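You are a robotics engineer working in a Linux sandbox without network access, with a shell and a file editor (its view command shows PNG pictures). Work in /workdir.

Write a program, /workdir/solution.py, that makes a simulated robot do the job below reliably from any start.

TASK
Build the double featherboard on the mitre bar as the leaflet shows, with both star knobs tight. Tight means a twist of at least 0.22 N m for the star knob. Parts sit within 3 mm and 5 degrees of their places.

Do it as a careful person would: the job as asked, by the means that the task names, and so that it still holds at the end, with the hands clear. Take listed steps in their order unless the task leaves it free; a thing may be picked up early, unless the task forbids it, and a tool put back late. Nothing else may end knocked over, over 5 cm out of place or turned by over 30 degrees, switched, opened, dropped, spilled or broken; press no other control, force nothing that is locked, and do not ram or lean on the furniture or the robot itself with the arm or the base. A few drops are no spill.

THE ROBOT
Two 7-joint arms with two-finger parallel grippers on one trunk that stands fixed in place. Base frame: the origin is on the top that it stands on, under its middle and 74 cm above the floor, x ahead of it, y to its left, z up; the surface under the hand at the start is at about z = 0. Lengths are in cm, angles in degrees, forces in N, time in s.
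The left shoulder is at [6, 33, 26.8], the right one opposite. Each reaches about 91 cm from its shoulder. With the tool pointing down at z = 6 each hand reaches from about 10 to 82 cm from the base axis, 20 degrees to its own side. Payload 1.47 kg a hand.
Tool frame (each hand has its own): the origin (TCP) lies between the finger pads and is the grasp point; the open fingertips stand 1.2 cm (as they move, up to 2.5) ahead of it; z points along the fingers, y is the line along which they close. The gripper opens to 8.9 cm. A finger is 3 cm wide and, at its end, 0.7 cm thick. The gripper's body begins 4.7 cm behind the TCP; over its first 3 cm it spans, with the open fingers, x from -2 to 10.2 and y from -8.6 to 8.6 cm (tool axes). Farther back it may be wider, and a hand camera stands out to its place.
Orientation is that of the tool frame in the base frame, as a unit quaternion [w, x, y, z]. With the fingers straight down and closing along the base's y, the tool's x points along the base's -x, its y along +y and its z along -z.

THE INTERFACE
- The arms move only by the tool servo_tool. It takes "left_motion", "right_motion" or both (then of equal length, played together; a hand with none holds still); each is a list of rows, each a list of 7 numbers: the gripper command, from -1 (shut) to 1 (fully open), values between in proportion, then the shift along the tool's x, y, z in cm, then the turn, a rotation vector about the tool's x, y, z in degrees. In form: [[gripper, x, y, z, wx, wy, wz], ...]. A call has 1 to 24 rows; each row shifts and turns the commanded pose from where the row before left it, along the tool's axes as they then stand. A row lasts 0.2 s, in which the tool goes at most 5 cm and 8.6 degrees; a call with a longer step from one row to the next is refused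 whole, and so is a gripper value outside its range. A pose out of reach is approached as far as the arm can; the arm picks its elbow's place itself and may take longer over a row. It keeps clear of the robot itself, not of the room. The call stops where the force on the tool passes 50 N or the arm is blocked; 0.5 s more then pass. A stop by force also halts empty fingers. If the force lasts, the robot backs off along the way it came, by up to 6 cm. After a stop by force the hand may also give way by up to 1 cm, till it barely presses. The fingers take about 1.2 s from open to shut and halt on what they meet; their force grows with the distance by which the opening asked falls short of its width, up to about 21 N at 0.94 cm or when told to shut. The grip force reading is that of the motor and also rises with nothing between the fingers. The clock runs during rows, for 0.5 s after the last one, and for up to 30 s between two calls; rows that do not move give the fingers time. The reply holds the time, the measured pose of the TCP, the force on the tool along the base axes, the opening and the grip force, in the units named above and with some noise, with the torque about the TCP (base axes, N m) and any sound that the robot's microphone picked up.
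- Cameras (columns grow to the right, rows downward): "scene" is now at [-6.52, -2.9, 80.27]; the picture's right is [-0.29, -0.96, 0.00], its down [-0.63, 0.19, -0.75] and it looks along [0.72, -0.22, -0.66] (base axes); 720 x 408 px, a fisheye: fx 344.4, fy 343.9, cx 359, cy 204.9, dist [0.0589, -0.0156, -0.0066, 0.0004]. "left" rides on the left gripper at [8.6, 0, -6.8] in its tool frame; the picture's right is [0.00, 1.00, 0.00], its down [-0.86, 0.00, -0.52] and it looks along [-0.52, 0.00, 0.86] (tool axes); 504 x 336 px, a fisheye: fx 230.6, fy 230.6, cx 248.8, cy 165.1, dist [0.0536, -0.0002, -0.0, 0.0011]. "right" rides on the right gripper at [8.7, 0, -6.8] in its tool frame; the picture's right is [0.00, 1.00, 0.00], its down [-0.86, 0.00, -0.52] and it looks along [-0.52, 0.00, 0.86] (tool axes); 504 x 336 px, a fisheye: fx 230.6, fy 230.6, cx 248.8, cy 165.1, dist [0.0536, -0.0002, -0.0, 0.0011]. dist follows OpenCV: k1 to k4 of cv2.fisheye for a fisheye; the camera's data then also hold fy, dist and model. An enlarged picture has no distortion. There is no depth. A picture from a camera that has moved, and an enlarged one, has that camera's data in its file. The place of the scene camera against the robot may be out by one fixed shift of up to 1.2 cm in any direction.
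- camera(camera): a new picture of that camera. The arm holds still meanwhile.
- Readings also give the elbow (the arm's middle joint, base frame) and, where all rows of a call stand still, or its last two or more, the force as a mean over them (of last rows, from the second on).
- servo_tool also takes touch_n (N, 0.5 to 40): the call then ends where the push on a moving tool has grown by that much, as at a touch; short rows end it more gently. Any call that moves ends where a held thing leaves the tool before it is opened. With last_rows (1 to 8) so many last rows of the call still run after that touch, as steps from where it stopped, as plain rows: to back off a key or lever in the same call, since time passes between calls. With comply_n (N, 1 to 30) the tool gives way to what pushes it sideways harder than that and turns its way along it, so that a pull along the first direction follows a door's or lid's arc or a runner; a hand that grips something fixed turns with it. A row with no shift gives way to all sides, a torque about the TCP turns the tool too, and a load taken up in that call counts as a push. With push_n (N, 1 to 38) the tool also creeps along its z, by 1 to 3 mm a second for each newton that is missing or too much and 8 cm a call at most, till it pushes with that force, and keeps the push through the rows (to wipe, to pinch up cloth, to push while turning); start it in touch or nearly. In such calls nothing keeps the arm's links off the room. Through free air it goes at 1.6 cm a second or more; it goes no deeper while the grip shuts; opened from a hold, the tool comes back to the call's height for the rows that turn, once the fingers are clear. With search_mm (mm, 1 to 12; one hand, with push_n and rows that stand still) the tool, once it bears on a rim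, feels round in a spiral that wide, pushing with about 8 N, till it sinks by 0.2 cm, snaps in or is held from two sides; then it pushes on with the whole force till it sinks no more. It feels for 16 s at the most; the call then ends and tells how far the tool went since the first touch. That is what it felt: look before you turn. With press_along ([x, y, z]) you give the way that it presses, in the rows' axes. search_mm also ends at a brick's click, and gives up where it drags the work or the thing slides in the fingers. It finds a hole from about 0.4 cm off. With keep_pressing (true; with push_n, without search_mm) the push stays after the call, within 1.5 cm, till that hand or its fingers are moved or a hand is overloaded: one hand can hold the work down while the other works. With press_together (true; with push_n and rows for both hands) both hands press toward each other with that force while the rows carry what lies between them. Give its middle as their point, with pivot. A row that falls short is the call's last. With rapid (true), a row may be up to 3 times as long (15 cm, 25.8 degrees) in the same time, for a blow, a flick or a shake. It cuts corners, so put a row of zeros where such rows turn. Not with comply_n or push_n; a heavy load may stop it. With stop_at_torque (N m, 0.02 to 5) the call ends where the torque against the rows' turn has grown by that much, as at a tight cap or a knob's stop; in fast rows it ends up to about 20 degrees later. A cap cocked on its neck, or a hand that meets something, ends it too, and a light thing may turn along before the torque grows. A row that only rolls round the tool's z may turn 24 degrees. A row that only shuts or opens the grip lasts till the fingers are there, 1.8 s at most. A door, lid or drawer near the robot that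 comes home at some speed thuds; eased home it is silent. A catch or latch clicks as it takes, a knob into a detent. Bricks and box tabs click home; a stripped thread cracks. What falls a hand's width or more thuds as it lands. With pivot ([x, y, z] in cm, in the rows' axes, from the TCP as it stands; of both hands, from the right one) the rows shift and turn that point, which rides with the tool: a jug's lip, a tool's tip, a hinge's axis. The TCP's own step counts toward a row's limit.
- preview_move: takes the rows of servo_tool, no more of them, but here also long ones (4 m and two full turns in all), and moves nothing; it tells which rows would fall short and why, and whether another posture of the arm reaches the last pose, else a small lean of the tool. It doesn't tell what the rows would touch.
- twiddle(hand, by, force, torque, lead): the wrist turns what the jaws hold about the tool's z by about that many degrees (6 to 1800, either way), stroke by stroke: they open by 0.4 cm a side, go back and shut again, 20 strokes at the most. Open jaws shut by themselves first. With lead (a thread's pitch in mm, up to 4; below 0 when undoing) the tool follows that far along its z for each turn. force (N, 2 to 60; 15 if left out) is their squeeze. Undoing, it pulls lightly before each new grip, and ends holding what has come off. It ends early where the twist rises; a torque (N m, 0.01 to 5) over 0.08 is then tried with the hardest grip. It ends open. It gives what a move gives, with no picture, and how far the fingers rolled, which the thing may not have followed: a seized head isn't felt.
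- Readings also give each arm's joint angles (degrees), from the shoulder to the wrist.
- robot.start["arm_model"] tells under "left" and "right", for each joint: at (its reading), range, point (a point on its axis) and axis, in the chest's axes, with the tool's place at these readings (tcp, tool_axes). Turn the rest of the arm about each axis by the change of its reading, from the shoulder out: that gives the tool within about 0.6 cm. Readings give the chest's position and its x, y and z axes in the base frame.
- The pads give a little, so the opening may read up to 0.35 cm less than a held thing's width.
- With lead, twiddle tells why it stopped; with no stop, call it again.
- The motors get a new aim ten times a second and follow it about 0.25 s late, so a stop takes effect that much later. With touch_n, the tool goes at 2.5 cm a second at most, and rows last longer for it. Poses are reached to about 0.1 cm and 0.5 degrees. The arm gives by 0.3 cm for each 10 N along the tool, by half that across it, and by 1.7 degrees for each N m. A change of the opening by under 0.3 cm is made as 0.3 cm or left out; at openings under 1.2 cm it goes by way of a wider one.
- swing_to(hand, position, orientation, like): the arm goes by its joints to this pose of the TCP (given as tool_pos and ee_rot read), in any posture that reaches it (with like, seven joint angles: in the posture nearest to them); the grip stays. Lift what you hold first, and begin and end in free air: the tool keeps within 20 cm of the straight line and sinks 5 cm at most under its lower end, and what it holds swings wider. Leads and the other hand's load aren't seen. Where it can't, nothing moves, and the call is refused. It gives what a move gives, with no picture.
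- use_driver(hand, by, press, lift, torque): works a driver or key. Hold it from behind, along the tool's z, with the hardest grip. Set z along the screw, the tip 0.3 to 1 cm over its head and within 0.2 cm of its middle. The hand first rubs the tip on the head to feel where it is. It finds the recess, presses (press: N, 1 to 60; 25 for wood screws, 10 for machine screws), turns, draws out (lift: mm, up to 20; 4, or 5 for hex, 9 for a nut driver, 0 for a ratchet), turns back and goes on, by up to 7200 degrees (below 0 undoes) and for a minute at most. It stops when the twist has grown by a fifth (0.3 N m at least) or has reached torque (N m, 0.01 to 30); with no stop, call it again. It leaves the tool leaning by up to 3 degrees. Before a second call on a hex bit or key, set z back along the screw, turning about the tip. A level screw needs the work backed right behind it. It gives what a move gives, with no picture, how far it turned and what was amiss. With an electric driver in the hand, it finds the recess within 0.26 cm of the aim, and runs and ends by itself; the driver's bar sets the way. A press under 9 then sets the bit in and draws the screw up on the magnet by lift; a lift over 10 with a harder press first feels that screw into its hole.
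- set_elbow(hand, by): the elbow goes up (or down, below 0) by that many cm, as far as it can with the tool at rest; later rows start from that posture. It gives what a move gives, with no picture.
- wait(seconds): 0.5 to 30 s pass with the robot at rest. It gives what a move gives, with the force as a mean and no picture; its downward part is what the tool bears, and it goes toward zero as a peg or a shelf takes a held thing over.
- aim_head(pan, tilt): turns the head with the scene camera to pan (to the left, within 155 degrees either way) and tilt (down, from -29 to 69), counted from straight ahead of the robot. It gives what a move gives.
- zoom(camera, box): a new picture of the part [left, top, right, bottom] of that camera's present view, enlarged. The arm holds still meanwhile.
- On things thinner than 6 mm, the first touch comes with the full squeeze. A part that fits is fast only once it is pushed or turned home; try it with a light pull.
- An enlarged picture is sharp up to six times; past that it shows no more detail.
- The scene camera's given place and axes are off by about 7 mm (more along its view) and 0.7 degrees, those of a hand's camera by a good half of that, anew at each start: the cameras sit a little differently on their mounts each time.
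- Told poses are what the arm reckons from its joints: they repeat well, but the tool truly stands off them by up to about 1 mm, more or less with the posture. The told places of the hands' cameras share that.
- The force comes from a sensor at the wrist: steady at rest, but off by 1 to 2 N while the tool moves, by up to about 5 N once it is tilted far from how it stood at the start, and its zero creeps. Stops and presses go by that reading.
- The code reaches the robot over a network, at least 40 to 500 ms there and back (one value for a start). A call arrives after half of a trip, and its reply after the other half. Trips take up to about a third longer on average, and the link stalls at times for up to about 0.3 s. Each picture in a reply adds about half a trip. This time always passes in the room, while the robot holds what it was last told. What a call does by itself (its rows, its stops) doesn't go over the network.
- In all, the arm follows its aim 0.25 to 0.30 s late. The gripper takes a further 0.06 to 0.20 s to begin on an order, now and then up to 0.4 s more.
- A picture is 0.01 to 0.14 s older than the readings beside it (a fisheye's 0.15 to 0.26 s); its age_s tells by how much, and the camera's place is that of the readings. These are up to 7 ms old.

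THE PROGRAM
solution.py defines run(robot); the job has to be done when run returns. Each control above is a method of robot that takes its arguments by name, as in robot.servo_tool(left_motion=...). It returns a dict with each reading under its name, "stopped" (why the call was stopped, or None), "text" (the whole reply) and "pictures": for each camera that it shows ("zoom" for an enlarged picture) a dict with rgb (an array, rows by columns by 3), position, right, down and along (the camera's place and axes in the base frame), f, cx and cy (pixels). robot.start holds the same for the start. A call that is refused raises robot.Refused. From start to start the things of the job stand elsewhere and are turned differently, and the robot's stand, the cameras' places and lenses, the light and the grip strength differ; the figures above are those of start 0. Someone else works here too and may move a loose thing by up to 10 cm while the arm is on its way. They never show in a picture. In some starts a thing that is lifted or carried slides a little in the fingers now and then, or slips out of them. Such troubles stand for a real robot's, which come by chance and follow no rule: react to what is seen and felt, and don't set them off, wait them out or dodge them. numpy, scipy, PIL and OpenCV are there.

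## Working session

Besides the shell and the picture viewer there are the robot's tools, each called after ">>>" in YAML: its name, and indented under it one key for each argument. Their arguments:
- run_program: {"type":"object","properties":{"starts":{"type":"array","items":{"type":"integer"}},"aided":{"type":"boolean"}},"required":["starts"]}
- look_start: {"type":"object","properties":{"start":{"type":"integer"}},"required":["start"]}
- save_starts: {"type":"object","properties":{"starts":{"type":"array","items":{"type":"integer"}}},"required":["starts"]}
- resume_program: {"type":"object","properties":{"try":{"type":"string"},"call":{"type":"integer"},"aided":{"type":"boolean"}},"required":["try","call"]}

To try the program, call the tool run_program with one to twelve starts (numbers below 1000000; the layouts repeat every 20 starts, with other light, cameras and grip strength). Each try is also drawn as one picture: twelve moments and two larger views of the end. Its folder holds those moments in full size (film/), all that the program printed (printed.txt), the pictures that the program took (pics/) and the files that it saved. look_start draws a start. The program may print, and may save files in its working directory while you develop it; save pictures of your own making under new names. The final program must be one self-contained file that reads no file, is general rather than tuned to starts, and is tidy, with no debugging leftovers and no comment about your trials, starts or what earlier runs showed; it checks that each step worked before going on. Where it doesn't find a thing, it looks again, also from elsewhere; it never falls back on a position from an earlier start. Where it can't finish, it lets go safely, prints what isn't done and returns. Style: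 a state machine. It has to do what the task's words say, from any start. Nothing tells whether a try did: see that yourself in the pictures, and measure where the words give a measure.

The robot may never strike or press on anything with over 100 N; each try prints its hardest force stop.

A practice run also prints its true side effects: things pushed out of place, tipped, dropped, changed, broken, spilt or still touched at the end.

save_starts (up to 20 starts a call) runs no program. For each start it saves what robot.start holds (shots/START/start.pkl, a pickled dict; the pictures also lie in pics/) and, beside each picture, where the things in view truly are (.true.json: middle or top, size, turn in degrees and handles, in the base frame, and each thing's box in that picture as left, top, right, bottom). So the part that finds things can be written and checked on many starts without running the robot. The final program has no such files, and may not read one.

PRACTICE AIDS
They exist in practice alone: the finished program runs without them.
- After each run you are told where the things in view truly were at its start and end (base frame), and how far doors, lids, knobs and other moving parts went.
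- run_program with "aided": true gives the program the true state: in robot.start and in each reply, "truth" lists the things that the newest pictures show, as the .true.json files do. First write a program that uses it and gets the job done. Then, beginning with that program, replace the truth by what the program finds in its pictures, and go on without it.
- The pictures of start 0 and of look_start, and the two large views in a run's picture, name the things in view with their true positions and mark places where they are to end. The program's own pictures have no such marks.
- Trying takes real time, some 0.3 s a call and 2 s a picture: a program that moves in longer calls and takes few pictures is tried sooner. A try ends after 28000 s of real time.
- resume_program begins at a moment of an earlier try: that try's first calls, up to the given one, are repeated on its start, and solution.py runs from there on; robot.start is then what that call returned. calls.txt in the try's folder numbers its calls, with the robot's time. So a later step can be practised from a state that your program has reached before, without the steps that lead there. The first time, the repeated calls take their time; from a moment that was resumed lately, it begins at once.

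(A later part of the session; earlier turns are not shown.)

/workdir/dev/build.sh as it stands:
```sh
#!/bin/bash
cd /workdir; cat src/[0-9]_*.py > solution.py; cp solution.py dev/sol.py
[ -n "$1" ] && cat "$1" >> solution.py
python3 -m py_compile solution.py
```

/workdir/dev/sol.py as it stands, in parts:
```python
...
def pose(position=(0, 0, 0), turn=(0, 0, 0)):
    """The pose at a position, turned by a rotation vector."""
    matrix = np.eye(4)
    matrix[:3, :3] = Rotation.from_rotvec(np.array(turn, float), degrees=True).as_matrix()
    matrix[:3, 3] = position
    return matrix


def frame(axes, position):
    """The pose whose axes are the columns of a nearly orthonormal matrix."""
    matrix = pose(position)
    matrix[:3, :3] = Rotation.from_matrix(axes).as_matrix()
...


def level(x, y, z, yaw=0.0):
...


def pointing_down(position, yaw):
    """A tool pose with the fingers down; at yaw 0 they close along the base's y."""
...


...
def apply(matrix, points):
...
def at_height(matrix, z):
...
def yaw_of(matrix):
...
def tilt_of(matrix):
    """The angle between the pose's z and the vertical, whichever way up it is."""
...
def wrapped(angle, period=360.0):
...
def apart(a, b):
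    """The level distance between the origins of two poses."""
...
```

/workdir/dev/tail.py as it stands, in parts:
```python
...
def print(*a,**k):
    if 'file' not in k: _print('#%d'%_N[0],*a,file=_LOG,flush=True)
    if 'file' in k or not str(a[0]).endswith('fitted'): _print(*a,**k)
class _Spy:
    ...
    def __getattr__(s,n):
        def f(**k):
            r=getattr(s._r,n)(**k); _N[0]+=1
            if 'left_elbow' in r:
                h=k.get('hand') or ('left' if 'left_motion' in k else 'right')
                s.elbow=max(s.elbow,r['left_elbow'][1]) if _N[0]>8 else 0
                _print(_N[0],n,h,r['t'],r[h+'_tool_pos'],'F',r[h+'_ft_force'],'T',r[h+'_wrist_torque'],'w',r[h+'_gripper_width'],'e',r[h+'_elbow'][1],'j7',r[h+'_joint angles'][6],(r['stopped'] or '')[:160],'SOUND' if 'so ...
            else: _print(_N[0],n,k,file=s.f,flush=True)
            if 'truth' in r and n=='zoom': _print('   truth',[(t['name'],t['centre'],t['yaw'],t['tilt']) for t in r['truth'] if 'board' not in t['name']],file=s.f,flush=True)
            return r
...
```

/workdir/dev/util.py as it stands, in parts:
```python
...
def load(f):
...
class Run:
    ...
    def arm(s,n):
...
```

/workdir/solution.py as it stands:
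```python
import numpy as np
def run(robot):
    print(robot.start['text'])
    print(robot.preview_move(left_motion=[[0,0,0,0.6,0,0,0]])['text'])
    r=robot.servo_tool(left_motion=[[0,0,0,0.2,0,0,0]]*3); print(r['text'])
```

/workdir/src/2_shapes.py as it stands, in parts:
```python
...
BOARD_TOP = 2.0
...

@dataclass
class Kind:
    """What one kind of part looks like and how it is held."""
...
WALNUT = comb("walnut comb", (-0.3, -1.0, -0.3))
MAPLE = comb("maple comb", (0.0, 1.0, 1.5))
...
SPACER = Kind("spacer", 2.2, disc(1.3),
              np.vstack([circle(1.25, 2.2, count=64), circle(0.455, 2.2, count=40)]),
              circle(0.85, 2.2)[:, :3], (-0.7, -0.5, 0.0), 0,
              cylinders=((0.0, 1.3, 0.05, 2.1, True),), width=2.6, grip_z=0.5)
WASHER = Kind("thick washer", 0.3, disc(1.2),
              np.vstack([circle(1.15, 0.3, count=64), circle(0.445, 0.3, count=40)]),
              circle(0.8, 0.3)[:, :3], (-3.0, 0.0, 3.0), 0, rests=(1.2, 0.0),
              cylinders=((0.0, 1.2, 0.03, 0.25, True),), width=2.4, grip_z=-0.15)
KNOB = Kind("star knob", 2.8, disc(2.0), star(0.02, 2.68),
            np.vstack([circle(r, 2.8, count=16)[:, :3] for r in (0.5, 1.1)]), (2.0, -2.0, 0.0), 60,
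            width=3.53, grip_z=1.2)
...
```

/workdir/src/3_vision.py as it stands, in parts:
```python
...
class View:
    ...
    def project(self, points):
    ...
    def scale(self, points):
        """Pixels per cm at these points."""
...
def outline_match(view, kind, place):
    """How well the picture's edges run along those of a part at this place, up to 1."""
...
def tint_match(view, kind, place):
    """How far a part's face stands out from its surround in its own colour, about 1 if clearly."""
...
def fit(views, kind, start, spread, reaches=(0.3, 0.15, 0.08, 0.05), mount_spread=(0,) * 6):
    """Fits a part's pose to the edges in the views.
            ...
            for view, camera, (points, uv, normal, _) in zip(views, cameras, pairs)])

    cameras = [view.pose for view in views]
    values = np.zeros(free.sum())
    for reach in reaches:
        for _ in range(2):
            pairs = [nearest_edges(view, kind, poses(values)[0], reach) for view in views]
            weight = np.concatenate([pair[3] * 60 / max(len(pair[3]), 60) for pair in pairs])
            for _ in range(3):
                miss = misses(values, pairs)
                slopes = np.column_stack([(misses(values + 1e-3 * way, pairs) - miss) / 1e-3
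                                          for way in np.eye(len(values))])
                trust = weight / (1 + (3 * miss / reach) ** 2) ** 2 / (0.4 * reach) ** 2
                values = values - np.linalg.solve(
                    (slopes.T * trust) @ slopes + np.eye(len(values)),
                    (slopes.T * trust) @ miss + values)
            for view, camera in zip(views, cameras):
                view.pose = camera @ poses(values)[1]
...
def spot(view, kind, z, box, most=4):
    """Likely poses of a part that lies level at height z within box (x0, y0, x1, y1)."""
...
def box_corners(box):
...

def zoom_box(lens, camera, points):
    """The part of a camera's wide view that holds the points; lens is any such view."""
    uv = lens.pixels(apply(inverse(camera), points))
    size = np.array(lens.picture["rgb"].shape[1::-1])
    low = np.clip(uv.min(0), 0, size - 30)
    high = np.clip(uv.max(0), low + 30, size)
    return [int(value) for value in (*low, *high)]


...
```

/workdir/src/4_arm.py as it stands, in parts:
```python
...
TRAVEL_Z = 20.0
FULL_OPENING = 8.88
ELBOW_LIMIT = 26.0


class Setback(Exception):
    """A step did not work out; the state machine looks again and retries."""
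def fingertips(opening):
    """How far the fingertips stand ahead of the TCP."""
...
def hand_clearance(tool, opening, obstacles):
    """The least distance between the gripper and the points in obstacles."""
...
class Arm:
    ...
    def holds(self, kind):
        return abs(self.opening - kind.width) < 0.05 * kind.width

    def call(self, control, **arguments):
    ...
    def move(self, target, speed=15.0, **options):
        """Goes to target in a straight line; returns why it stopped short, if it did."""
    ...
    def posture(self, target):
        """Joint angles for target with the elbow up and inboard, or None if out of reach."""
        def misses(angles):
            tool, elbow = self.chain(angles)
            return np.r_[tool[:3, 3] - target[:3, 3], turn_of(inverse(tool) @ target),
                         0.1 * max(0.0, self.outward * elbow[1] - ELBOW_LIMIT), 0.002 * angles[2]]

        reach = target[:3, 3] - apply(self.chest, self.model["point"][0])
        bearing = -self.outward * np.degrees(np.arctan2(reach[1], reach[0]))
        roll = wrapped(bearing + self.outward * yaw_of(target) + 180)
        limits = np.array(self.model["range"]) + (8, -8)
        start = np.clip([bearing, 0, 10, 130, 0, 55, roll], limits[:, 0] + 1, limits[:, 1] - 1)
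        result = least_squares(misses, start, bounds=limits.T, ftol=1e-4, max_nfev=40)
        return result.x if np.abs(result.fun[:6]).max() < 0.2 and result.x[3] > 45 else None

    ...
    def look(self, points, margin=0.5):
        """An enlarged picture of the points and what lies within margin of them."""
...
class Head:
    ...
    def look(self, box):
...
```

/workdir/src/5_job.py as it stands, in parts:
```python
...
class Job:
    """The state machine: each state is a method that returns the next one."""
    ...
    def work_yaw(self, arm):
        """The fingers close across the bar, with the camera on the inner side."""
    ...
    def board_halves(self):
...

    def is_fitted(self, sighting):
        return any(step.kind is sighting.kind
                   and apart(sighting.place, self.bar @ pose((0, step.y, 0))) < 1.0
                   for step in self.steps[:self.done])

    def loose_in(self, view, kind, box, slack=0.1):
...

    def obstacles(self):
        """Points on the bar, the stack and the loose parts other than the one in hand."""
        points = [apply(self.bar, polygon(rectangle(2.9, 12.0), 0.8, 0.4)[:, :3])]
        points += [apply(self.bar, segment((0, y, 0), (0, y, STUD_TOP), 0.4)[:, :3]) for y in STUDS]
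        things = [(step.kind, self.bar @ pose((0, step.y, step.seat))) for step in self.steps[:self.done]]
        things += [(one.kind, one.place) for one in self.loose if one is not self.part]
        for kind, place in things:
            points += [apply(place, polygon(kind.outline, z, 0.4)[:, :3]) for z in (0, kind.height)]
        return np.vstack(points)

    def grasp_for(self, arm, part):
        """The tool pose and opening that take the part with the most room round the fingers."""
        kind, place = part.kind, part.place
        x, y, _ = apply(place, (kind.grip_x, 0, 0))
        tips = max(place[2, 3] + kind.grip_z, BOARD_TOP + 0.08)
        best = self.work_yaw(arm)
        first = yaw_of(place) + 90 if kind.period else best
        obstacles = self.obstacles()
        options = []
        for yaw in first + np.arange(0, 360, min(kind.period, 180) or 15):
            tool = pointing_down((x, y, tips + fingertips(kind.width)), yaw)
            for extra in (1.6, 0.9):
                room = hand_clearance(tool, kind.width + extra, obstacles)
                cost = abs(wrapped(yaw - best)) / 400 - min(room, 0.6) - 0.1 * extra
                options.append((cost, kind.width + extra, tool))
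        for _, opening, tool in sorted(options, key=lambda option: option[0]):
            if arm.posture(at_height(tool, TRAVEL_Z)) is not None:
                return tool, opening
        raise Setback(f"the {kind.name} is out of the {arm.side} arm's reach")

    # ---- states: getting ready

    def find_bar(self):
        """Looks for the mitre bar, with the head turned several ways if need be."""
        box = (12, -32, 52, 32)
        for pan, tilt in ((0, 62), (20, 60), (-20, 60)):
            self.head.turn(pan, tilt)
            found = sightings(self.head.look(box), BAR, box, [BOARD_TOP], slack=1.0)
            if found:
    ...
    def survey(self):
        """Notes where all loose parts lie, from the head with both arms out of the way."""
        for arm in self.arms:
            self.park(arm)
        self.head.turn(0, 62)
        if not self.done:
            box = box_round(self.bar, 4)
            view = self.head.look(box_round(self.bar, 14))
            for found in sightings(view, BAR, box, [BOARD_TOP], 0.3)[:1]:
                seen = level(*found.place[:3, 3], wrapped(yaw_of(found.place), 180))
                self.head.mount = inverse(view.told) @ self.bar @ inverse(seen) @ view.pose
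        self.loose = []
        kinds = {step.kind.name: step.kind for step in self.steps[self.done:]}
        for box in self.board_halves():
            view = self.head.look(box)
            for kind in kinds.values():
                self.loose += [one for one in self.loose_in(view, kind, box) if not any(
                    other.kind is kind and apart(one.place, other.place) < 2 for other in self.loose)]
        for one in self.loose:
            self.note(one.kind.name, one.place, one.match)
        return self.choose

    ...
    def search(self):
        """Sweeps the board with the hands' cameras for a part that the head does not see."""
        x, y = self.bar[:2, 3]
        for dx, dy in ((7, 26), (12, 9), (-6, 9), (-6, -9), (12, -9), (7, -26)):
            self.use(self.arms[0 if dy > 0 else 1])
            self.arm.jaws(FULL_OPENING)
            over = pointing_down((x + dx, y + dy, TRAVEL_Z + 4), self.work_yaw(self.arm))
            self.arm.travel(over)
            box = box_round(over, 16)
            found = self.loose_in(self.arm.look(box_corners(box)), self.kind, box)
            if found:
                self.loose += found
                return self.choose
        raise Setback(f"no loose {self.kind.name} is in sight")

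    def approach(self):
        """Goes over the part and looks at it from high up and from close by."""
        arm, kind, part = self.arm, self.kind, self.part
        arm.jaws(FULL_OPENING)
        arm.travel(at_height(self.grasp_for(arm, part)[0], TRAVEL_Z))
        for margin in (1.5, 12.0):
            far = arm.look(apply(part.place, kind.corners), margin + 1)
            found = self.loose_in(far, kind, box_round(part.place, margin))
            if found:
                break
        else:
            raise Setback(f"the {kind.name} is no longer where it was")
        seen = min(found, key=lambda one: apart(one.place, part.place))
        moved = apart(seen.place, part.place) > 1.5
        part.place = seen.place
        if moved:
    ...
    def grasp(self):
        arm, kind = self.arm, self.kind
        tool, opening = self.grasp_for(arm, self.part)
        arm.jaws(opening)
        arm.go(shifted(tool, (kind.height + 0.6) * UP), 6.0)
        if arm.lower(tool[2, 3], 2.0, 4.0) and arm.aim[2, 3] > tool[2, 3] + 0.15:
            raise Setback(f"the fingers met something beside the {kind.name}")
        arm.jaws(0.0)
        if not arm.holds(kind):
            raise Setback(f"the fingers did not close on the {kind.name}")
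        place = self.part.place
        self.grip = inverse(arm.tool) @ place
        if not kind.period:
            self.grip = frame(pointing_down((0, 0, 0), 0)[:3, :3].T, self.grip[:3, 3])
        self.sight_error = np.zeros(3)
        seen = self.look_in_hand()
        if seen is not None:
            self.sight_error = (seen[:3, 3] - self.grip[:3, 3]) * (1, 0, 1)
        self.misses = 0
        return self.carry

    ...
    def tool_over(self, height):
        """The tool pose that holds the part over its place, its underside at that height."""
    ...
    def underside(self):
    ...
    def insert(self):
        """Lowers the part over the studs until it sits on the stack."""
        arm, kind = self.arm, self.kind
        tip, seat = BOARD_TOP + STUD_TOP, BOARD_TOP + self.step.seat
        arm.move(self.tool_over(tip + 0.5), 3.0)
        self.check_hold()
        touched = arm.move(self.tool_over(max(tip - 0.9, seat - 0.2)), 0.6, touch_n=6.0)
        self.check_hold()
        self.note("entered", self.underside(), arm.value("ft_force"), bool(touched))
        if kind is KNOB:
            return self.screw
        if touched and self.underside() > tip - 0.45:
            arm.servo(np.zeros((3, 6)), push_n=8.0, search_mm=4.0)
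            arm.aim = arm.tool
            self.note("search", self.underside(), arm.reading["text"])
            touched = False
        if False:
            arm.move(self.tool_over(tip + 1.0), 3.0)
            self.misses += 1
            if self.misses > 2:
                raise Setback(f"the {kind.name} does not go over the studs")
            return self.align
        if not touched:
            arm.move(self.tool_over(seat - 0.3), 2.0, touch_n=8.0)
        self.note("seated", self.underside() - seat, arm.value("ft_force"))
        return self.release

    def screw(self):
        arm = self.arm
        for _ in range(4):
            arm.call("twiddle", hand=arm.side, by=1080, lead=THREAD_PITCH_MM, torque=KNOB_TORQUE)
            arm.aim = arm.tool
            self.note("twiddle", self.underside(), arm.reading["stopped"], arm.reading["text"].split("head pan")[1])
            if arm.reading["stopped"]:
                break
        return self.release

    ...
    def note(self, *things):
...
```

```bash
cd /workdir && python3 - <<'EOF'
def sub(path, pairs):
    s=open(path).read()
    for a,b in pairs:
        assert s.count(a)==1,(a,s.count(a))
        s=s.replace(a,b)
    open(path,'w').write(s)
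def between(path,a,b,new):
    s=open(path).read(); i=s.index(a); j=s.index(b,i); open(path,'w').write(s[:i]+new+s[j:])
open('/workdir/dev/ed.py','w').write('''
def sub(path, pairs):
    path='/workdir/src/'+path
    s=open(path).read()
    for a,b in pairs:
        assert s.count(a)==1,(a,s.count(a))
        s=s.replace(a,b)
    open(path,'w').write(s)
def between(path,a,b,new):
    path='/workdir/src/'+path
    s=open(path).read(); assert s.count(a)==1,a; i=s.index(a); j=s.index(b,i); open(path,'w').write(s[:i]+new+s[j:])
''')
sub('src/2_shapes.py',[('(-3.0, 0.0, 3.0), 0, rests','(-2.6, 0.4, 3.4), 0, rests'),('@dataclass\nclass Kind','@dataclass(eq=False)\nclass Kind')])
between('src/3_vision.py','@dataclass\nclass Sighting','def zoom_box','''@dataclass(eq=False)
class Sighting:
    kind: Kind
    place: np.ndarray
    match: float
    tint: float = 0.0

    @property
    def merit(self):
        return self.match + 0.5 * min(self.tint, 1.0)


def seem_apart(view, one, other):
    """How far apart the top faces of two parts show in a view, in cm."""
    tops = np.array([apply(part.place, (0, 0, part.kind.face[0, 2])) for part in (one, other)])
    return float(np.linalg.norm(np.diff(view.project(tops), axis=0)) / view.scale(tops).mean())


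def sightings(view, kind, box, heights, slack=0.1):
    """The parts of a kind that lie in box at one of the heights, the best first.

    slack is how far their height may seem to be off in this view.
    """
    found = []
    for z in heights:
        for place in spot(view, kind, z, box):
            tint = tint_match(view, kind, place)
            if tint > 0.15:
                spread = (0.5, 0.5, slack, 0, 0, 3.0 if kind.period else 0)
                place = fit([view], kind, place, spread, (0.3, 0.15, 0.08))[0]
                found.append(Sighting(kind, place, outline_match(view, kind, place), tint))
    return distinct(view, [one for one in found if one.match > 0.55])


def distinct(view, found):
    """The best of each group of sightings that show the same thing."""
    best = []
    for one in sorted(found, key=lambda one: -one.merit):
        if all(seem_apart(view, one, other) > min(one.kind.radius, other.kind.radius, 4.0)
               for other in best):
            best.append(one)
    return best


''')
sub('src/4_arm.py',[('return abs(self.opening - kind.width) < 0.05 * kind.width','return -0.4 < self.opening - kind.width < 0.2'),
 ('limits = np.array(self.model["range"]) + (8, -8)','limits = np.array(self.model["range"]) + JOINT_MARGINS[:, None] * (1, -1)'),
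 ('ELBOW_LIMIT = 26.0\n','ELBOW_LIMIT = 26.0\nJOINT_MARGINS = np.array([8, 8, 8, 4, 8, 8, 8])\n'),
 ('0.1 * max(0.0, self.outward * elbow[1] - ELBOW_LIMIT), 0.002 * angles[2]]','0.1 * max(0.0, self.outward * elbow[1] - ELBOW_LIMIT),\n                         0.002 * angles[2] + 0.1 * max(0.0, angles[2] - 45)]')])
between('src/5_job.py','    def is_fitted','    def obstacles','''    def loose_in(self, view, kinds, box):
        """The parts of these kinds, and of those that look like them, that are not on the stack."""
        alike = {step.kind for step in self.steps[self.done:]
                 if any(abs(step.kind.radius - kind.radius) < 0.3 for kind in kinds)}
        found = [one for kind in alike
                 for one in sightings(view, kind, box, BOARD_TOP + np.array(kind.rests))]
        fitted = [Sighting(step.kind, self.bar @ pose((0, step.y, step.seat)), 1.0)
                  for step in self.steps[:self.done]]
        return [one for one in distinct(view, found) if one.kind in kinds
                and all(seem_apart(view, one, other) > 1.0 for other in fitted)]

''')
between('src/5_job.py','    def grasp_for','    # ---- states: getting ready','''    def grasp_for(self, arm, part):
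        """The tool pose and opening that take the part with the most room round the fingers.

        Close to its shoulder the arm reaches down only if the tool leans.
        """
        kind, place = part.kind, part.place
        x, y, _ = apply(place, (kind.grip_x, 0, 0))
        best = self.work_yaw(arm)
        first = yaw_of(place) + 90 if kind.period else best
        obstacles = self.obstacles()
        for leans in ((0,), (-10, 10), (-20, 20)):
            options = []
            for lean in leans:
                tips = max(place[2, 3] + kind.grip_z, BOARD_TOP + 0.08 + 0.026 * abs(lean))
                for yaw in first + np.arange(0, 360, min(kind.period, 180) or 15):
                    tool = (pointing_down((x, y, tips), yaw) @ pose(turn=(0, lean, 0))
                            @ pose((0, 0, -fingertips(kind.width))))
                    room, extra = max((min(hand_clearance(tool, kind.width + extra, obstacles), 0.6), extra)
                                      for extra in (1.6, 0.9))
                    options.append((abs(wrapped(yaw - best)) / 400 - room, kind.width + extra, tool))
            for _, opening, tool in sorted(options, key=lambda option: option[0])[:None if lean else 4]:
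                if all(arm.posture(at) is not None for at in (tool, at_height(tool, TRAVEL_Z))):
                    return tool, opening
        raise Setback(f"the {kind.name} is out of the {arm.side} arm's reach")

''')
sub('src/5_job.py',[('''        kinds = {step.kind.name: step.kind for step in self.steps[self.done:]}
        for box in self.board_halves():
            view = self.head.look(box)
            for kind in kinds.values():
                self.loose += [one for one in self.loose_in(view, kind, box) if not any(
                    other.kind is kind and apart(one.place, other.place) < 2 for other in self.loose)]
''','''        kinds = {step.kind for step in self.steps[self.done:]}
        for box in self.board_halves():
            self.loose += [one for one in self.loose_in(self.head.look(box), kinds, box) if not any(
                other.kind is one.kind and apart(one.place, other.place) < 2 for other in self.loose)]
'''),
('self.note(one.kind.name, one.place, one.match)','self.note(one.kind.name, one.place, one.match, one.tint)'),
('self.loose_in(self.arm.look(box_corners(box)), self.kind, box)','self.loose_in(self.arm.look(box_corners(box)), [self.kind], box)'),
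('self.loose_in(far, kind, box_round','self.loose_in(far, [kind], box_round'),
('''        if not kind.period:
            self.grip = frame(pointing_down((0, 0, 0), 0)[:3, :3].T, self.grip[:3, 3])
''',''),
('''        if not touched:
            arm.move(self.tool_over(seat - 0.3), 2.0, touch_n=8.0)
''','''        if not touched and self.underside() > seat + 0.4:
            touched = arm.move(self.tool_over(seat + 0.3), 2.5, touch_n=8.0)
        if not touched:
            arm.move(self.tool_over(seat - 0.3), 0.4, touch_n=3.0)
'''),
('''        for _ in range(4):
            arm.call("twiddle"''','''        for _ in range(3):
            arm.call("twiddle"'''),
('''            if arm.reading["stopped"]:
                break
''',''),
])
EOF
dev/build.sh dev/tail.py; cat > dev/t_grasp.py <<'EOF'
from util import *
import time
st=pickle.load(open('/workdir/shots/3/start.pkl','rb'))
class R: start=st
j=Job(R)
for y0 in (7,2,-3,-13):
    j.bar=level(28.5,y0,2)
    j.loose=[Sighting(k,level(x,y0+y,z,w),1) for k,x,y,z,w in [(WALNUT,40.5,25,2,4),(SPACER,31.5,20,2,0),(SPACER,31.5,26,2,0),(WASHER,25,20,3.2,0),(WASHER,25,26,3.2,0),(KNOB,29.5,-20,2,0),(KNOB,29.5,-27.5,2,0),(MAPLE,40.5,-24,2,-3)]]
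    for p in j.loose:
        j.part=p; a=j.arms[0 if p.place[1,3]>y0 else 1]; t=time.time(); tool,o=j.grasp_for(a,p)
        print(y0,p.kind.name,round(yaw_of(tool)),round(tilt_of(tool)),round(o,1),a.posture(tool).round(),round(time.time()-t,1))
EOF
cd dev; python3 t_grasp.py
```

```text
7 walnut comb 94 0 7.2 [  89.   13.  -83.  151.   26.   30. -104.] 0.2
7 spacer 90 0 4.2 [-23. -23.  45. 169.  32.  32. -99.] 0.2
7 spacer 90 0 4.2 [ -31.  -24.   39.  171.   29.   32. -109.] 0.1
7 thick washer 90 10 4.0 [ -5. -40.  45. 177.  28.  43. -81.] 0.4
7 thick washer 75 10 4.0 [ -42.  -45.   45.  177.   50.   55. -149.] 0.6
7 star knob -90 0 5.1 [ -1. -14.  45. 161.  19.  30. -63.] 0.2
7 star knob -90 0 5.1 [ -9. -25.  45. 168.  32.  34. -84.] 0.2
7 maple comb -93 0 7.2 [ 75.   9. -49. 145.  14.  30. -74.] 0.2
2 walnut comb 94 0 7.2 [ 92.  11. -80. 150.  23.  30. -94.] 0.2
2 spacer 90 0 4.2 [-15. -19.  45. 166.  28.  30. -86.] 0.2
2 spacer 90 0 4.2 [ -25.  -24.   45.  169.   32.   32. -101.] 0.1
2 thick washer 90 0 4.0 [ -1. -39.  45. 176.  42.  42. -87.] 0.2
2 thick washer 105 10 4.0 [ -9. -39.  45. 176.  28.  45. -70.] 0.5
2 star knob -90 0 5.1 [ -6. -21.  45. 166.  28.  33. -77.] 0.2
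2 star knob -90 0 5.1 [-17. -30.  45. 171.  36.  37. -97.] 0.1
2 maple comb -93 0 7.2 [ 88.  10. -69. 148.  20.  29. -84.] 0.2
-3 walnut comb 94 0 7.2 [ 88.  10. -69. 148.  20.  29. -83.] 0.2
-3 spacer 90 0 4.2 [ -9. -14.  45. 162.  20.  29. -72.] 0.2
-3 spacer 90 0 4.2 [-16. -20.  45. 167.  29.  31. -88.] 0.2
-3 thick washer 90 0 4.0 [  5. -29.  45. 171.  36.  36. -74.] 0.2
-3 thick washer 90 0 4.0 [ -3. -40.  45. 177.  43.  43. -90.] 0.2
-3 star knob -90 0 5.1 [-13. -28.  45. 170.  34.  35. -91.] 0.2
-3 star knob -90 0 5.1 [ -21.  -31.   36.  174.   31.   36. -105.] 0.1
-3 maple comb -93 0 7.2 [ 92.  11. -80. 150.  23.  30. -95.] 0.2
-13 walnut comb 94 0 7.2 [ 54.  10. -23. 141.   8.  30. -62.] 0.1
-13 spacer 90 0 4.2 [130.   8. -82. 150.  16.  30. -56.] 0.2
-13 spacer 90 0 4.2 [ -5.  -8.  45. 158.  12.  28. -61.] 0.2
-13 thick washer 90 0 4.0 [ 12. -10.  45. 158.  15.  29. -47.] 0.2
-13 thick washer 90 0 4.0 [  8. -22.  45. 166.  29.  33. -64.] 0.2
-13 star knob -90 0 5.1 [ -24.  -30.   32.  174.   28.   35. -108.] 0.1
-13 star knob -90 0 5.1 [ -37.  -26.   26.  173.   20.   33. -121.] 0.1
-13 maple comb -93 0 7.2 [  80.   14.  -82.  150.   29.   31. -115.] 0.2
```

```bash
cd /workdir && sed -i 's/JOINT_MARGINS = np.array(\[8, 8, 8, 4,/JOINT_MARGINS = np.array([8, 8, 8, 5,/' src/4_arm.py && python3 - <<'EOF'
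p='/workdir/dev/tail.py'; s=open(p).read()
s=s.replace("""'j7',r[h+'_joint angles'][6],(r['stopped'] or '')[:160],'SOUND' if 'sound' in r['text'] or 'thud' in r['text'] else '',""","""'j4',r[h+'_joint angles'][3],'j7',r[h+'_joint angles'][6],'g',r[h+'_finger_force'],(r['stopped'] or '')[:60],[l[:200] for l in r['text'].split('\\n') if not l.startswith(('t:','left_','right_','chest','head pan','stopped')) and 'joints allow' not in l] or '',""")
s=s.replace("if 'file' in k or not str(a[0]).endswith('fitted'): _print(*a,**k)","if 'file' in k or not str(a[0]).endswith('fitted'): _print(*[str(x)[:150] if 'file' not in k else x for x in a],**k)")
open(p,'w').write(s)
EOF
dev/build.sh dev/tail.py
```

```text
(no output)
```

>>> run_program:
  starts: [0,14,3]
  aided: true

```text
start 0: the program ran to its end; ended at 844 s after 468 calls; force stops 0; side effects: none; picture: runs/012_start0/film.png
truly, at the start (base frame, cm): walnut comb middle [41.7, 26.3, 2.8], turned -86.0 degrees; maple comb middle [41.7, -22.8, 2.8], turned -93.0 degrees; clamp strap middle [40.5, 2.0, 3.2], turned -90.0 degrees; spacer middle [31.5, 22.0, 3.1], turned -90.0 degrees; thick washer middle [25.0, 22.0, 3.3], turned -90.0 degrees; spacer middle [31.5, 28.0, 3.1], turned -90.0 degrees; thick washer middle [25.0, 28.0, 3.3], turned -90.0 degrees; star knob middle [29.5, -18.0, 3.4], turned -90.0 degrees; star knob middle [29.5, -25.5, 3.4], turned -90.0 degrees; mitre bar middle [28.5, 2.0, 6.1], turned -90.0 degrees; featherboard kit board middle [34.5, 2.0, 1.8], turned -90.0 degrees; featherboard leaflet middle [63.6, 7.9, 13.3], turned -88.0 degrees
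truly, at the end (base frame, cm): walnut comb middle [29.7, 1.2, 3.7], turned -90.0 degrees; maple comb middle [29.7, 1.2, 7.5], turned -90.0 degrees; clamp strap middle [28.5, 2.0, 8.7], turned -90.0 degrees; spacer middle [28.6, -2.5, 5.6], turned -90.0 degrees; thick washer middle [28.5, -2.4, 9.2], turned -90.0 degrees; spacer middle [28.5, 6.5, 5.6], turned -90.0 degrees; thick washer middle [28.5, 6.5, 9.2], turned -107.0 degrees; star knob middle [28.6, -2.4, 10.8], turned 30.0 degrees; star knob middle [36.5, 21.1, 3.5], turned -165.0 degrees; mitre bar middle [28.6, 2.1, 6.1], turned -90.0 degrees; featherboard kit board middle [34.5, 2.0, 1.8], turned -90.0 degrees; featherboard leaflet middle [63.6, 7.9, 13.3], turned -88.0 degrees
setback in carry: the maple comb slipped out of the fingers
setback in carry: the maple comb slipped out of the fingers
the featherboard is built
max left elbow y 32.7

start 14: the program ran to its end; ended at 1139 s after 577 calls; force stops 1, the hardest at 59 N; side effects: fb bar tipped; picture: runs/012_start14/film.png
truly, at the start (base frame, cm): walnut comb middle [41.7, 11.3, 2.8], turned -86.0 degrees; maple comb middle [41.7, -37.8, 2.8], turned -93.0 degrees; clamp strap middle [40.5, -13.0, 3.2], turned -90.0 degrees; spacer middle [31.5, 7.0, 3.1], turned -90.0 degrees; thick washer middle [25.0, 7.0, 3.3], turned -90.0 degrees; spacer middle [31.5, 13.0, 3.1], turned -90.0 degrees; thick washer middle [25.0, 13.0, 3.3], turned -90.0 degrees; star knob middle [29.5, -33.0, 3.4], turned -90.0 degrees; star knob middle [29.5, -40.5, 3.4], turned -90.0 degrees; featherboard kit board middle [34.5, -13.0, 1.8], turned -90.0 degrees; mitre bar middle [28.5, -13.0, 6.1], turned -90.0 degrees; featherboard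 leaflet middle [63.4, -14.9, 13.3], turned -92.0 degrees
truly, at the end (base frame, cm): walnut comb middle [26.5, -13.7, 5.6], turned -91.0 degrees; maple comb middle [22.8, -13.6, 5.3], turned -90.0 degrees; clamp strap middle [21.7, -12.8, 4.0], turned -90.0 degrees; spacer middle [24.7, -17.4, 4.2], turned -91.0 degrees; thick washer middle [21.1, -17.2, 4.0], turned -90.0 degrees; spacer middle [24.8, -8.3, 4.2], turned -90.0 degrees; thick washer middle [15.7, -10.0, 0.2], turned -134.0 degrees; star knob middle [19.5, -17.2, 3.9], turned 89.0 degrees; star knob middle [30.1, -38.8, 3.4], turned 63.0 degrees; mitre bar middle [24.3, -12.8, 4.2], turned -91.0 degrees; featherboard kit board middle [34.5, -12.8, 1.8], turned -90.0 degrees; featherboard leaflet middle [63.4, -14.9, 13.3], turned -92.0 degrees
setback in approach: the maple comb does not lie as it seemed
setback in approach: the star knob does not lie as it seemed
setback in approach: the star knob does not lie as it seemed
setback in approach: the star knob does not lie as it seemed
setback in insert: the star knob slipped out of the fingers
setback in approach: the star knob does not lie as it seemed
setback in approach: the star knob does not lie as it seemed
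setback in approach: the star knob does not lie as it seemed
setback in approach: the star knob does not lie as it seemed
setback in approach: the star knob does not lie as it seemed
not done: star knob
max left elbow y 31.69

start 3: the program ran to its end; ended at 745 s after 433 calls; force stops 0; side effects: none; picture: runs/012_start3/film.png
truly, at the start (base frame, cm): walnut comb middle [41.8, 31.3, 2.8], turned -86.0 degrees; maple comb middle [41.7, -17.9, 2.8], turned -93.0 degrees; clamp strap middle [40.5, 7.0, 3.2], turned -90.0 degrees; spacer middle [31.5, 27.0, 3.1], turned -90.0 degrees; thick washer middle [25.0, 27.0, 3.3], turned -90.0 degrees; spacer middle [31.5, 33.0, 3.1], turned -90.0 degrees; thick washer middle [25.0, 33.0, 3.3], turned -90.0 degrees; star knob middle [29.5, -13.0, 3.4], turned -90.0 degrees; star knob middle [29.5, -20.5, 3.4], turned -90.0 degrees; featherboard leaflet middle [62.8, 8.5, 13.3], turned -90.0 degrees; featherboard kit board middle [34.5, 7.0, 1.8], turned -90.0 degrees; mitre bar middle [28.5, 7.0, 6.1], turned -90.0 degrees
truly, at the end (base frame, cm): walnut comb middle [29.7, 6.2, 3.7], turned -89.0 degrees; maple comb middle [29.7, 6.2, 7.5], turned -89.0 degrees; clamp strap middle [28.5, 7.0, 8.7], turned -89.0 degrees; spacer middle [28.5, 2.5, 5.6], turned -89.0 degrees; thick washer middle [28.6, 2.5, 9.2], turned -114.0 degrees; spacer middle [28.5, 11.5, 5.6], turned -100.0 degrees; thick washer middle [28.5, 11.5, 9.2], turned -68.0 degrees; star knob middle [11.0, -4.0, 1.8], turned -124.0 degrees; star knob middle [28.4, 11.4, 10.8], turned 112.0 degrees; mitre bar middle [28.5, 6.9, 6.1], turned -89.0 degrees; featherboard kit board middle [34.5, 7.0, 1.8], turned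 -90.0 degrees; featherboard leaflet middle [62.8, 8.5, 13.3], turned -90.0 degrees
setback in approach: the star knob does not lie as it seemed
the featherboard is built
max left elbow y 33.2
```

```bash
cd /workdir/runs; for r in 012_start0 012_start14 012_start3; do echo == $r; awk '/washer fitted/{c++} c>=2' $r/log.txt | cut -c1-420 | head -40; done; grep -B3 -A3 "setback" 012_start0/log.txt | cut -c1-200;  grep -B3 -A1 "setback in approach: the maple" 012_start14/log.txt | cut -c1-200
```

```text
== 012_start0
#382 thick washer fitted
  #387 studs <28.47 1.93 2.00|0.0 0.0 0.2> 0.67
  #395 studs <28.41 1.99 2.00|0.0 0.0 0.2> 0.75
  #406 free <29.37 -18.05 1.89|-0.1 -0.1 0.1> level <29.35 -17.99 2.00|0.0 0.0 -0.2> 0.77 0.62
  #412 held <-0.04 -0.05 3.60|-0.1 0.1 90.1> <-1.21 -0.07 4.41|-1.8 -1.5 90.0> 0.68
  #417 held <-0.04 -0.05 3.60|-0.1 0.1 90.1> <0.25 -0.07 3.42|-1.7 -1.4 89.7> 0.68
  #419 entered 10.36 [0.00 0.60 0.40] True
  #420 twiddle 9.90 None , tilt: [0.1, 62.0] | fingers rolled: 1070.0 | strokes: 7
  #421 twiddle 9.75 None , tilt: [0.1, 62.0] | fingers rolled: 960.0 | strokes: 6
  #422 twiddle 9.80 the twist at the wrist rose to the torque asked for , tilt: [0.1, 62.0] | fingers rolled: 1.0 | strokes: 2 | stopped: the twist at the wrist rose to the torque asked for
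  #427 verify <0.00 -0.05 -0.07|0.0 0.0 -0.3> 0.76 1
#427 star knob fitted
  #433 studs <28.35 1.93 2.00|0.0 0.0 0.3> 0.99
  #444 free <29.39 -25.52 1.92|0.2 0.2 -0.1> level <29.40 -25.47 2.00|0.0 0.0 -0.3> 0.85 0.65
  #450 held <-0.04 -0.03 3.59|-0.0 -0.0 89.9> <-1.22 -0.06 4.39|-1.3 -1.6 89.6> 0.67
  #455 held <-0.04 -0.03 3.59|-0.0 -0.0 89.9> <-0.44 -0.06 3.05|-8.3 -7.2 90.0> 0.63
  #457 entered 10.52 [-0.10 0.40 0.60] True
  #458 twiddle 10.26 the grip shut on nothing , tilt: [0.1, 62.0] | fingers rolled: 230.0 | strokes: 2 | stopped: the grip shut on nothing
  #459 twiddle 10.26 the jaws are shut, and hold nothing , tilt: [0.1, 62.0] | fingers rolled: 0.0 | strokes: 0 | stopped: the jaws are shut, and hold nothing
  #460 twiddle 10.26 the jaws are shut, and hold nothing , tilt: [0.1, 62.0] | fingers rolled: 0.0 | strokes: 0 | stopped: the jaws are shut, and hold nothing
  #465 verify <-0.02 0.06 -0.00|0.0 0.0 0.2> 0.04 0
#465 star knob fitted
#468 the featherboard is built
#468 max left elbow y 32.7
== 012_start14
#349 thick washer fitted
  #354 studs <28.65 -13.14 2.00|0.0 0.0 0.1> 0.81
  #362 studs <28.66 -12.98 2.00|0.0 0.0 -0.1> 0.77
  #373 free <29.61 -33.02 1.89|-0.3 0.0 -0.1> level <29.61 -32.95 2.00|0.0 0.0 -0.3> 0.83 0.67
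  #379 held <0.03 0.03 3.63|0.1 0.0 90.1> <-1.04 -0.01 4.41|-1.5 -1.8 89.9> 0.66
  #384 held <0.03 0.03 3.63|0.1 0.0 90.1> <0.11 -0.02 3.58|-0.5 -0.5 90.1> 0.73
  #386 entered 10.17 [0.00 1.00 0.50] True
  #387 twiddle 10.00 None , tilt: [0.0, 61.9] | fingers rolled: 1080.0 | strokes: 7
  #388 twiddle 9.92 the twist at the wrist rose to the torque asked for , tilt: [0.0, 61.9] | fingers rolled: 853.0 | strokes: 7 | stopped: the twist at the wrist rose to the torque asked for
  #389 twiddle 9.91 the twist at the wrist rose to the torque asked for , tilt: [0.0, 61.9] | fingers rolled: 1.0 | strokes: 2 | stopped: the twist at the wrist rose to the torque asked for
  #394 verify <0.02 0.02 -0.05|0.0 0.0 12.8> 0.77 1
#394 star knob fitted
  #400 studs <28.54 -12.88 2.00|0.0 0.0 0.0> 0.95
  #411 free <29.59 -40.67 1.79|-0.7 -0.2 -0.2> level <29.62 -40.66 2.00|0.0 0.0 -0.4> 0.44 0.31
#411 setback in approach: the star knob does not lie as it seemed
  #419 star knob <29.51 -40.59 1.99|0.0 0.0 -0.0> 0.75 1.30
  #429 free <29.58 -40.61 1.87|-0.5 -0.3 0.0> level <29.56 -40.56 2.00|0.0 0.0 -0.0> 0.63 0.39
#429 setback in approach: the star knob does not lie as it seemed
  #437 star knob <29.51 -40.59 1.99|0.0 0.0 -0.2> 0.75 1.30
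  #447 free <29.58 -40.66 1.80|-0.6 -0.1 -0.2> level <29.63 -40.67 2.00|0.0 0.0 0.0> 0.47 0.29
#447 setback in approach: the star knob does not lie as it seemed
  #455 star knob <29.51 -40.59 1.99|0.0 0.0 0.1> 0.75 1.30
  #465 free <29.59 -40.51 1.94|0.2 0.3 -0.1> level <29.61 -40.48 2.00|0.0 0.0 -0.1> 0.85 0.66
  #471 held <-0.00 -0.02 3.58|-0.1 -0.3 90.0> <-0.95 -0.02 4.26|-0.9 -0.4 90.0> 0.66
  #476 held <-0.00 -0.02 3.58|-0.1 -0.3 90.0> <1.14 -0.05 4.58|-7.9 -7.9 89.8> 0.17
#477 setback in insert: the star knob slipped out of the fingers
  #485 star knob <29.49 -38.13 2.00|0.0 0.0 28.8> 0.60 1.27
  #497 free <29.91 -38.21 2.00|0.1 -0.1 33.3> level <29.90 -38.22 2.00|0.0 0.0 33.4> 0.64 -0.00
#497 setback in approach: the star knob does not lie as it seemed
  #505 star knob <29.50 -38.13 2.00|0.0 0.0 28.7> 0.60 1.29
  #517 free <29.91 -38.23 1.91|-0.0 -0.0 32.6> level <29.92 -38.20 2.00|0.0 0.0 33.3> 0.64 -0.03
#517 setback in approach: the star knob does not lie as it seemed
  #525 star knob <29.50 -38.13 2.00|0.0 0.0 28.8> 0.60 1.29
  #537 free <29.86 -38.18 1.93|0.0 0.2 33.0> level <29.88 -38.17 2.00|0.0 0.0 33.8> 0.64 0.00
#537 setback in approach: the star knob does not lie as it seemed
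  #545 star knob <29.50 -38.13 2.00|0.0 0.0 28.8> 0.60 1.29
  #557 free <29.93 -38.20 2.03|-0.0 -0.0 33.0> level <29.93 -38.21 2.00|0.0 0.0 32.9> 0.62 0.00
#557 setback in approach: the star knob does not lie as it seemed
  #565 star knob <29.50 -38.13 2.00|0.0 0.0 28.8> 0.60 1.29
  #577 free <29.87 -38.20 1.95|-0.1 0.1 33.3> level <29.89 -38.18 2.00|0.0 0.0 33.7> 0.63 0.01
== 012_start3
#329 thick washer fitted
  #334 studs <28.58 7.00 2.00|0.0 0.0 0.3> 0.70
  #342 studs <28.55 7.03 2.00|0.0 0.0 0.0> 0.71
  #353 free <29.48 -13.05 1.92|0.2 -0.1 -0.3> level <29.50 -13.00 2.00|0.0 0.0 -0.3> 0.71 0.54
  #359 held <-0.02 0.01 3.59|0.1 -0.1 89.9> <-0.05 -0.02 3.63|-0.1 -0.3 90.1> 0.61
  #364 held <-0.02 0.01 3.59|0.1 -0.1 89.9> <-0.42 -0.04 4.19|-0.6 -0.2 89.7> 0.60
  #366 entered 9.90 [0.10 0.10 0.20] True
  #367 twiddle 9.64 the grip shut on nothing , tilt: [0.0, 62.0] | fingers rolled: 150.0 | strokes: 2 | stopped: the grip shut on nothing
  #368 twiddle 9.64 the jaws are shut, and hold nothing , tilt: [0.0, 62.0] | fingers rolled: 0.0 | strokes: 0 | stopped: the jaws are shut, and hold nothing
  #369 twiddle 9.64 the jaws are shut, and hold nothing , tilt: [0.0, 62.0] | fingers rolled: 0.0 | strokes: 0 | stopped: the jaws are shut, and hold nothing
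  #374 verify <-0.03 0.00 -0.00|0.0 0.0 0.3> 0.01 0
#374 star knob fitted
  #380 studs <28.57 7.02 2.00|0.0 0.0 -0.0> 0.97
  #391 free <29.45 -20.62 1.83|-0.1 0.0 -0.1> level <29.44 -20.61 2.00|0.0 0.0 0.9> 0.69 0.23
#391 setback in approach: the star knob does not lie as it seemed
  #399 star knob <29.47 -20.41 1.99|0.0 0.0 0.2> 0.71 1.35
  #409 free <29.45 -20.53 1.92|0.4 0.0 0.1> level <29.44 -20.49 2.00|0.0 0.0 0.1> 0.75 0.64
  #415 held <0.01 0.06 3.58|0.1 -0.1 89.9> <-0.21 -0.04 3.78|-0.0 -0.1 89.7> 0.69
  #420 held <0.01 0.06 3.58|0.1 -0.1 89.9> <-0.30 -0.03 3.83|-0.1 0.4 89.4> 0.51
  #422 entered 9.96 [0.30 -0.10 0.60] True
  #423 twiddle 9.68 None , tilt: [0.0, 62.0] | fingers rolled: 1020.0 | strokes: 7
  #424 twiddle 9.49 None , tilt: [0.0, 62.0] | fingers rolled: 910.0 | strokes: 6
  #425 twiddle 9.54 the twist at the wrist rose to the torque asked for , tilt: [0.0, 62.0] | fingers rolled: 11.0 | strokes: 2 | stopped: the twist at the wrist rose to the torque asked for
  #430 verify <-0.16 -0.08 0.00|0.0 0.0 21.9> 0.55 1
#430 star knob fitted
#433 the featherboard is built
#433 max left elbow y 33.2
  #185 studs <28.40 2.01 2.00|0.0 0.0 0.2> 0.85
  #196 free <40.36 -22.02 1.87|0.2 -0.1 -3.0> level <40.39 -22.00 2.00|0.0 0.0 -2.9> 0.97 0.87
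  #202 held <-0.00 -1.21 2.33|0.1 -0.3 90.0> <-0.09 -1.25 2.43|0.2 -0.5 90.2> 0.97
#204 setback in carry: the maple comb slipped out of the fingers
  #212 maple comb <40.38 -22.16 1.99|0.0 0.0 -2.9> 0.95 1.48
  #212 clamp strap <40.80 1.91 2.03|0.0 0.0 0.1> 0.94 1.28
  #212 star knob <29.34 -18.07 1.99|0.0 0.0 -0.0> 0.78 1.42
--
  #212 thick washer <25.40 28.47 2.01|0.0 0.0 0.0> 0.84 0.92
  #222 free <40.40 -22.09 1.92|0.2 -0.2 -3.0> level <40.42 -22.08 2.00|0.0 0.0 -2.8> 0.97 0.95
  #228 held <0.04 -1.14 2.36|0.3 -0.1 89.9> <-0.05 -1.24 2.47|0.4 -0.4 90.2> 0.97
#230 setback in carry: the maple comb slipped out of the fingers
  #238 maple comb <40.23 -22.14 1.99|0.0 0.0 -2.5> 0.95 1.50
  #238 clamp strap <40.80 1.91 2.03|0.0 0.0 0.1> 0.94 1.28
  #238 star knob <29.36 -25.58 1.99|0.0 0.0 -0.3> 0.79 1.42
  #177 studs <28.61 -13.12 2.00|0.0 0.0 -0.0> 0.88
  #185 studs <28.64 -13.00 2.00|0.0 0.0 -0.1> 0.87
  #196 free <40.59 -37.14 1.86|-0.0 -0.3 -3.2> level <40.60 -37.10 2.00|0.0 0.0 -3.2> 0.98 -0.00
#196 setback in approach: the maple comb does not lie as it seemed
  #204 maple comb <44.82 -32.98 2.01|0.0 0.0 -3.4> 0.95 1.97
```

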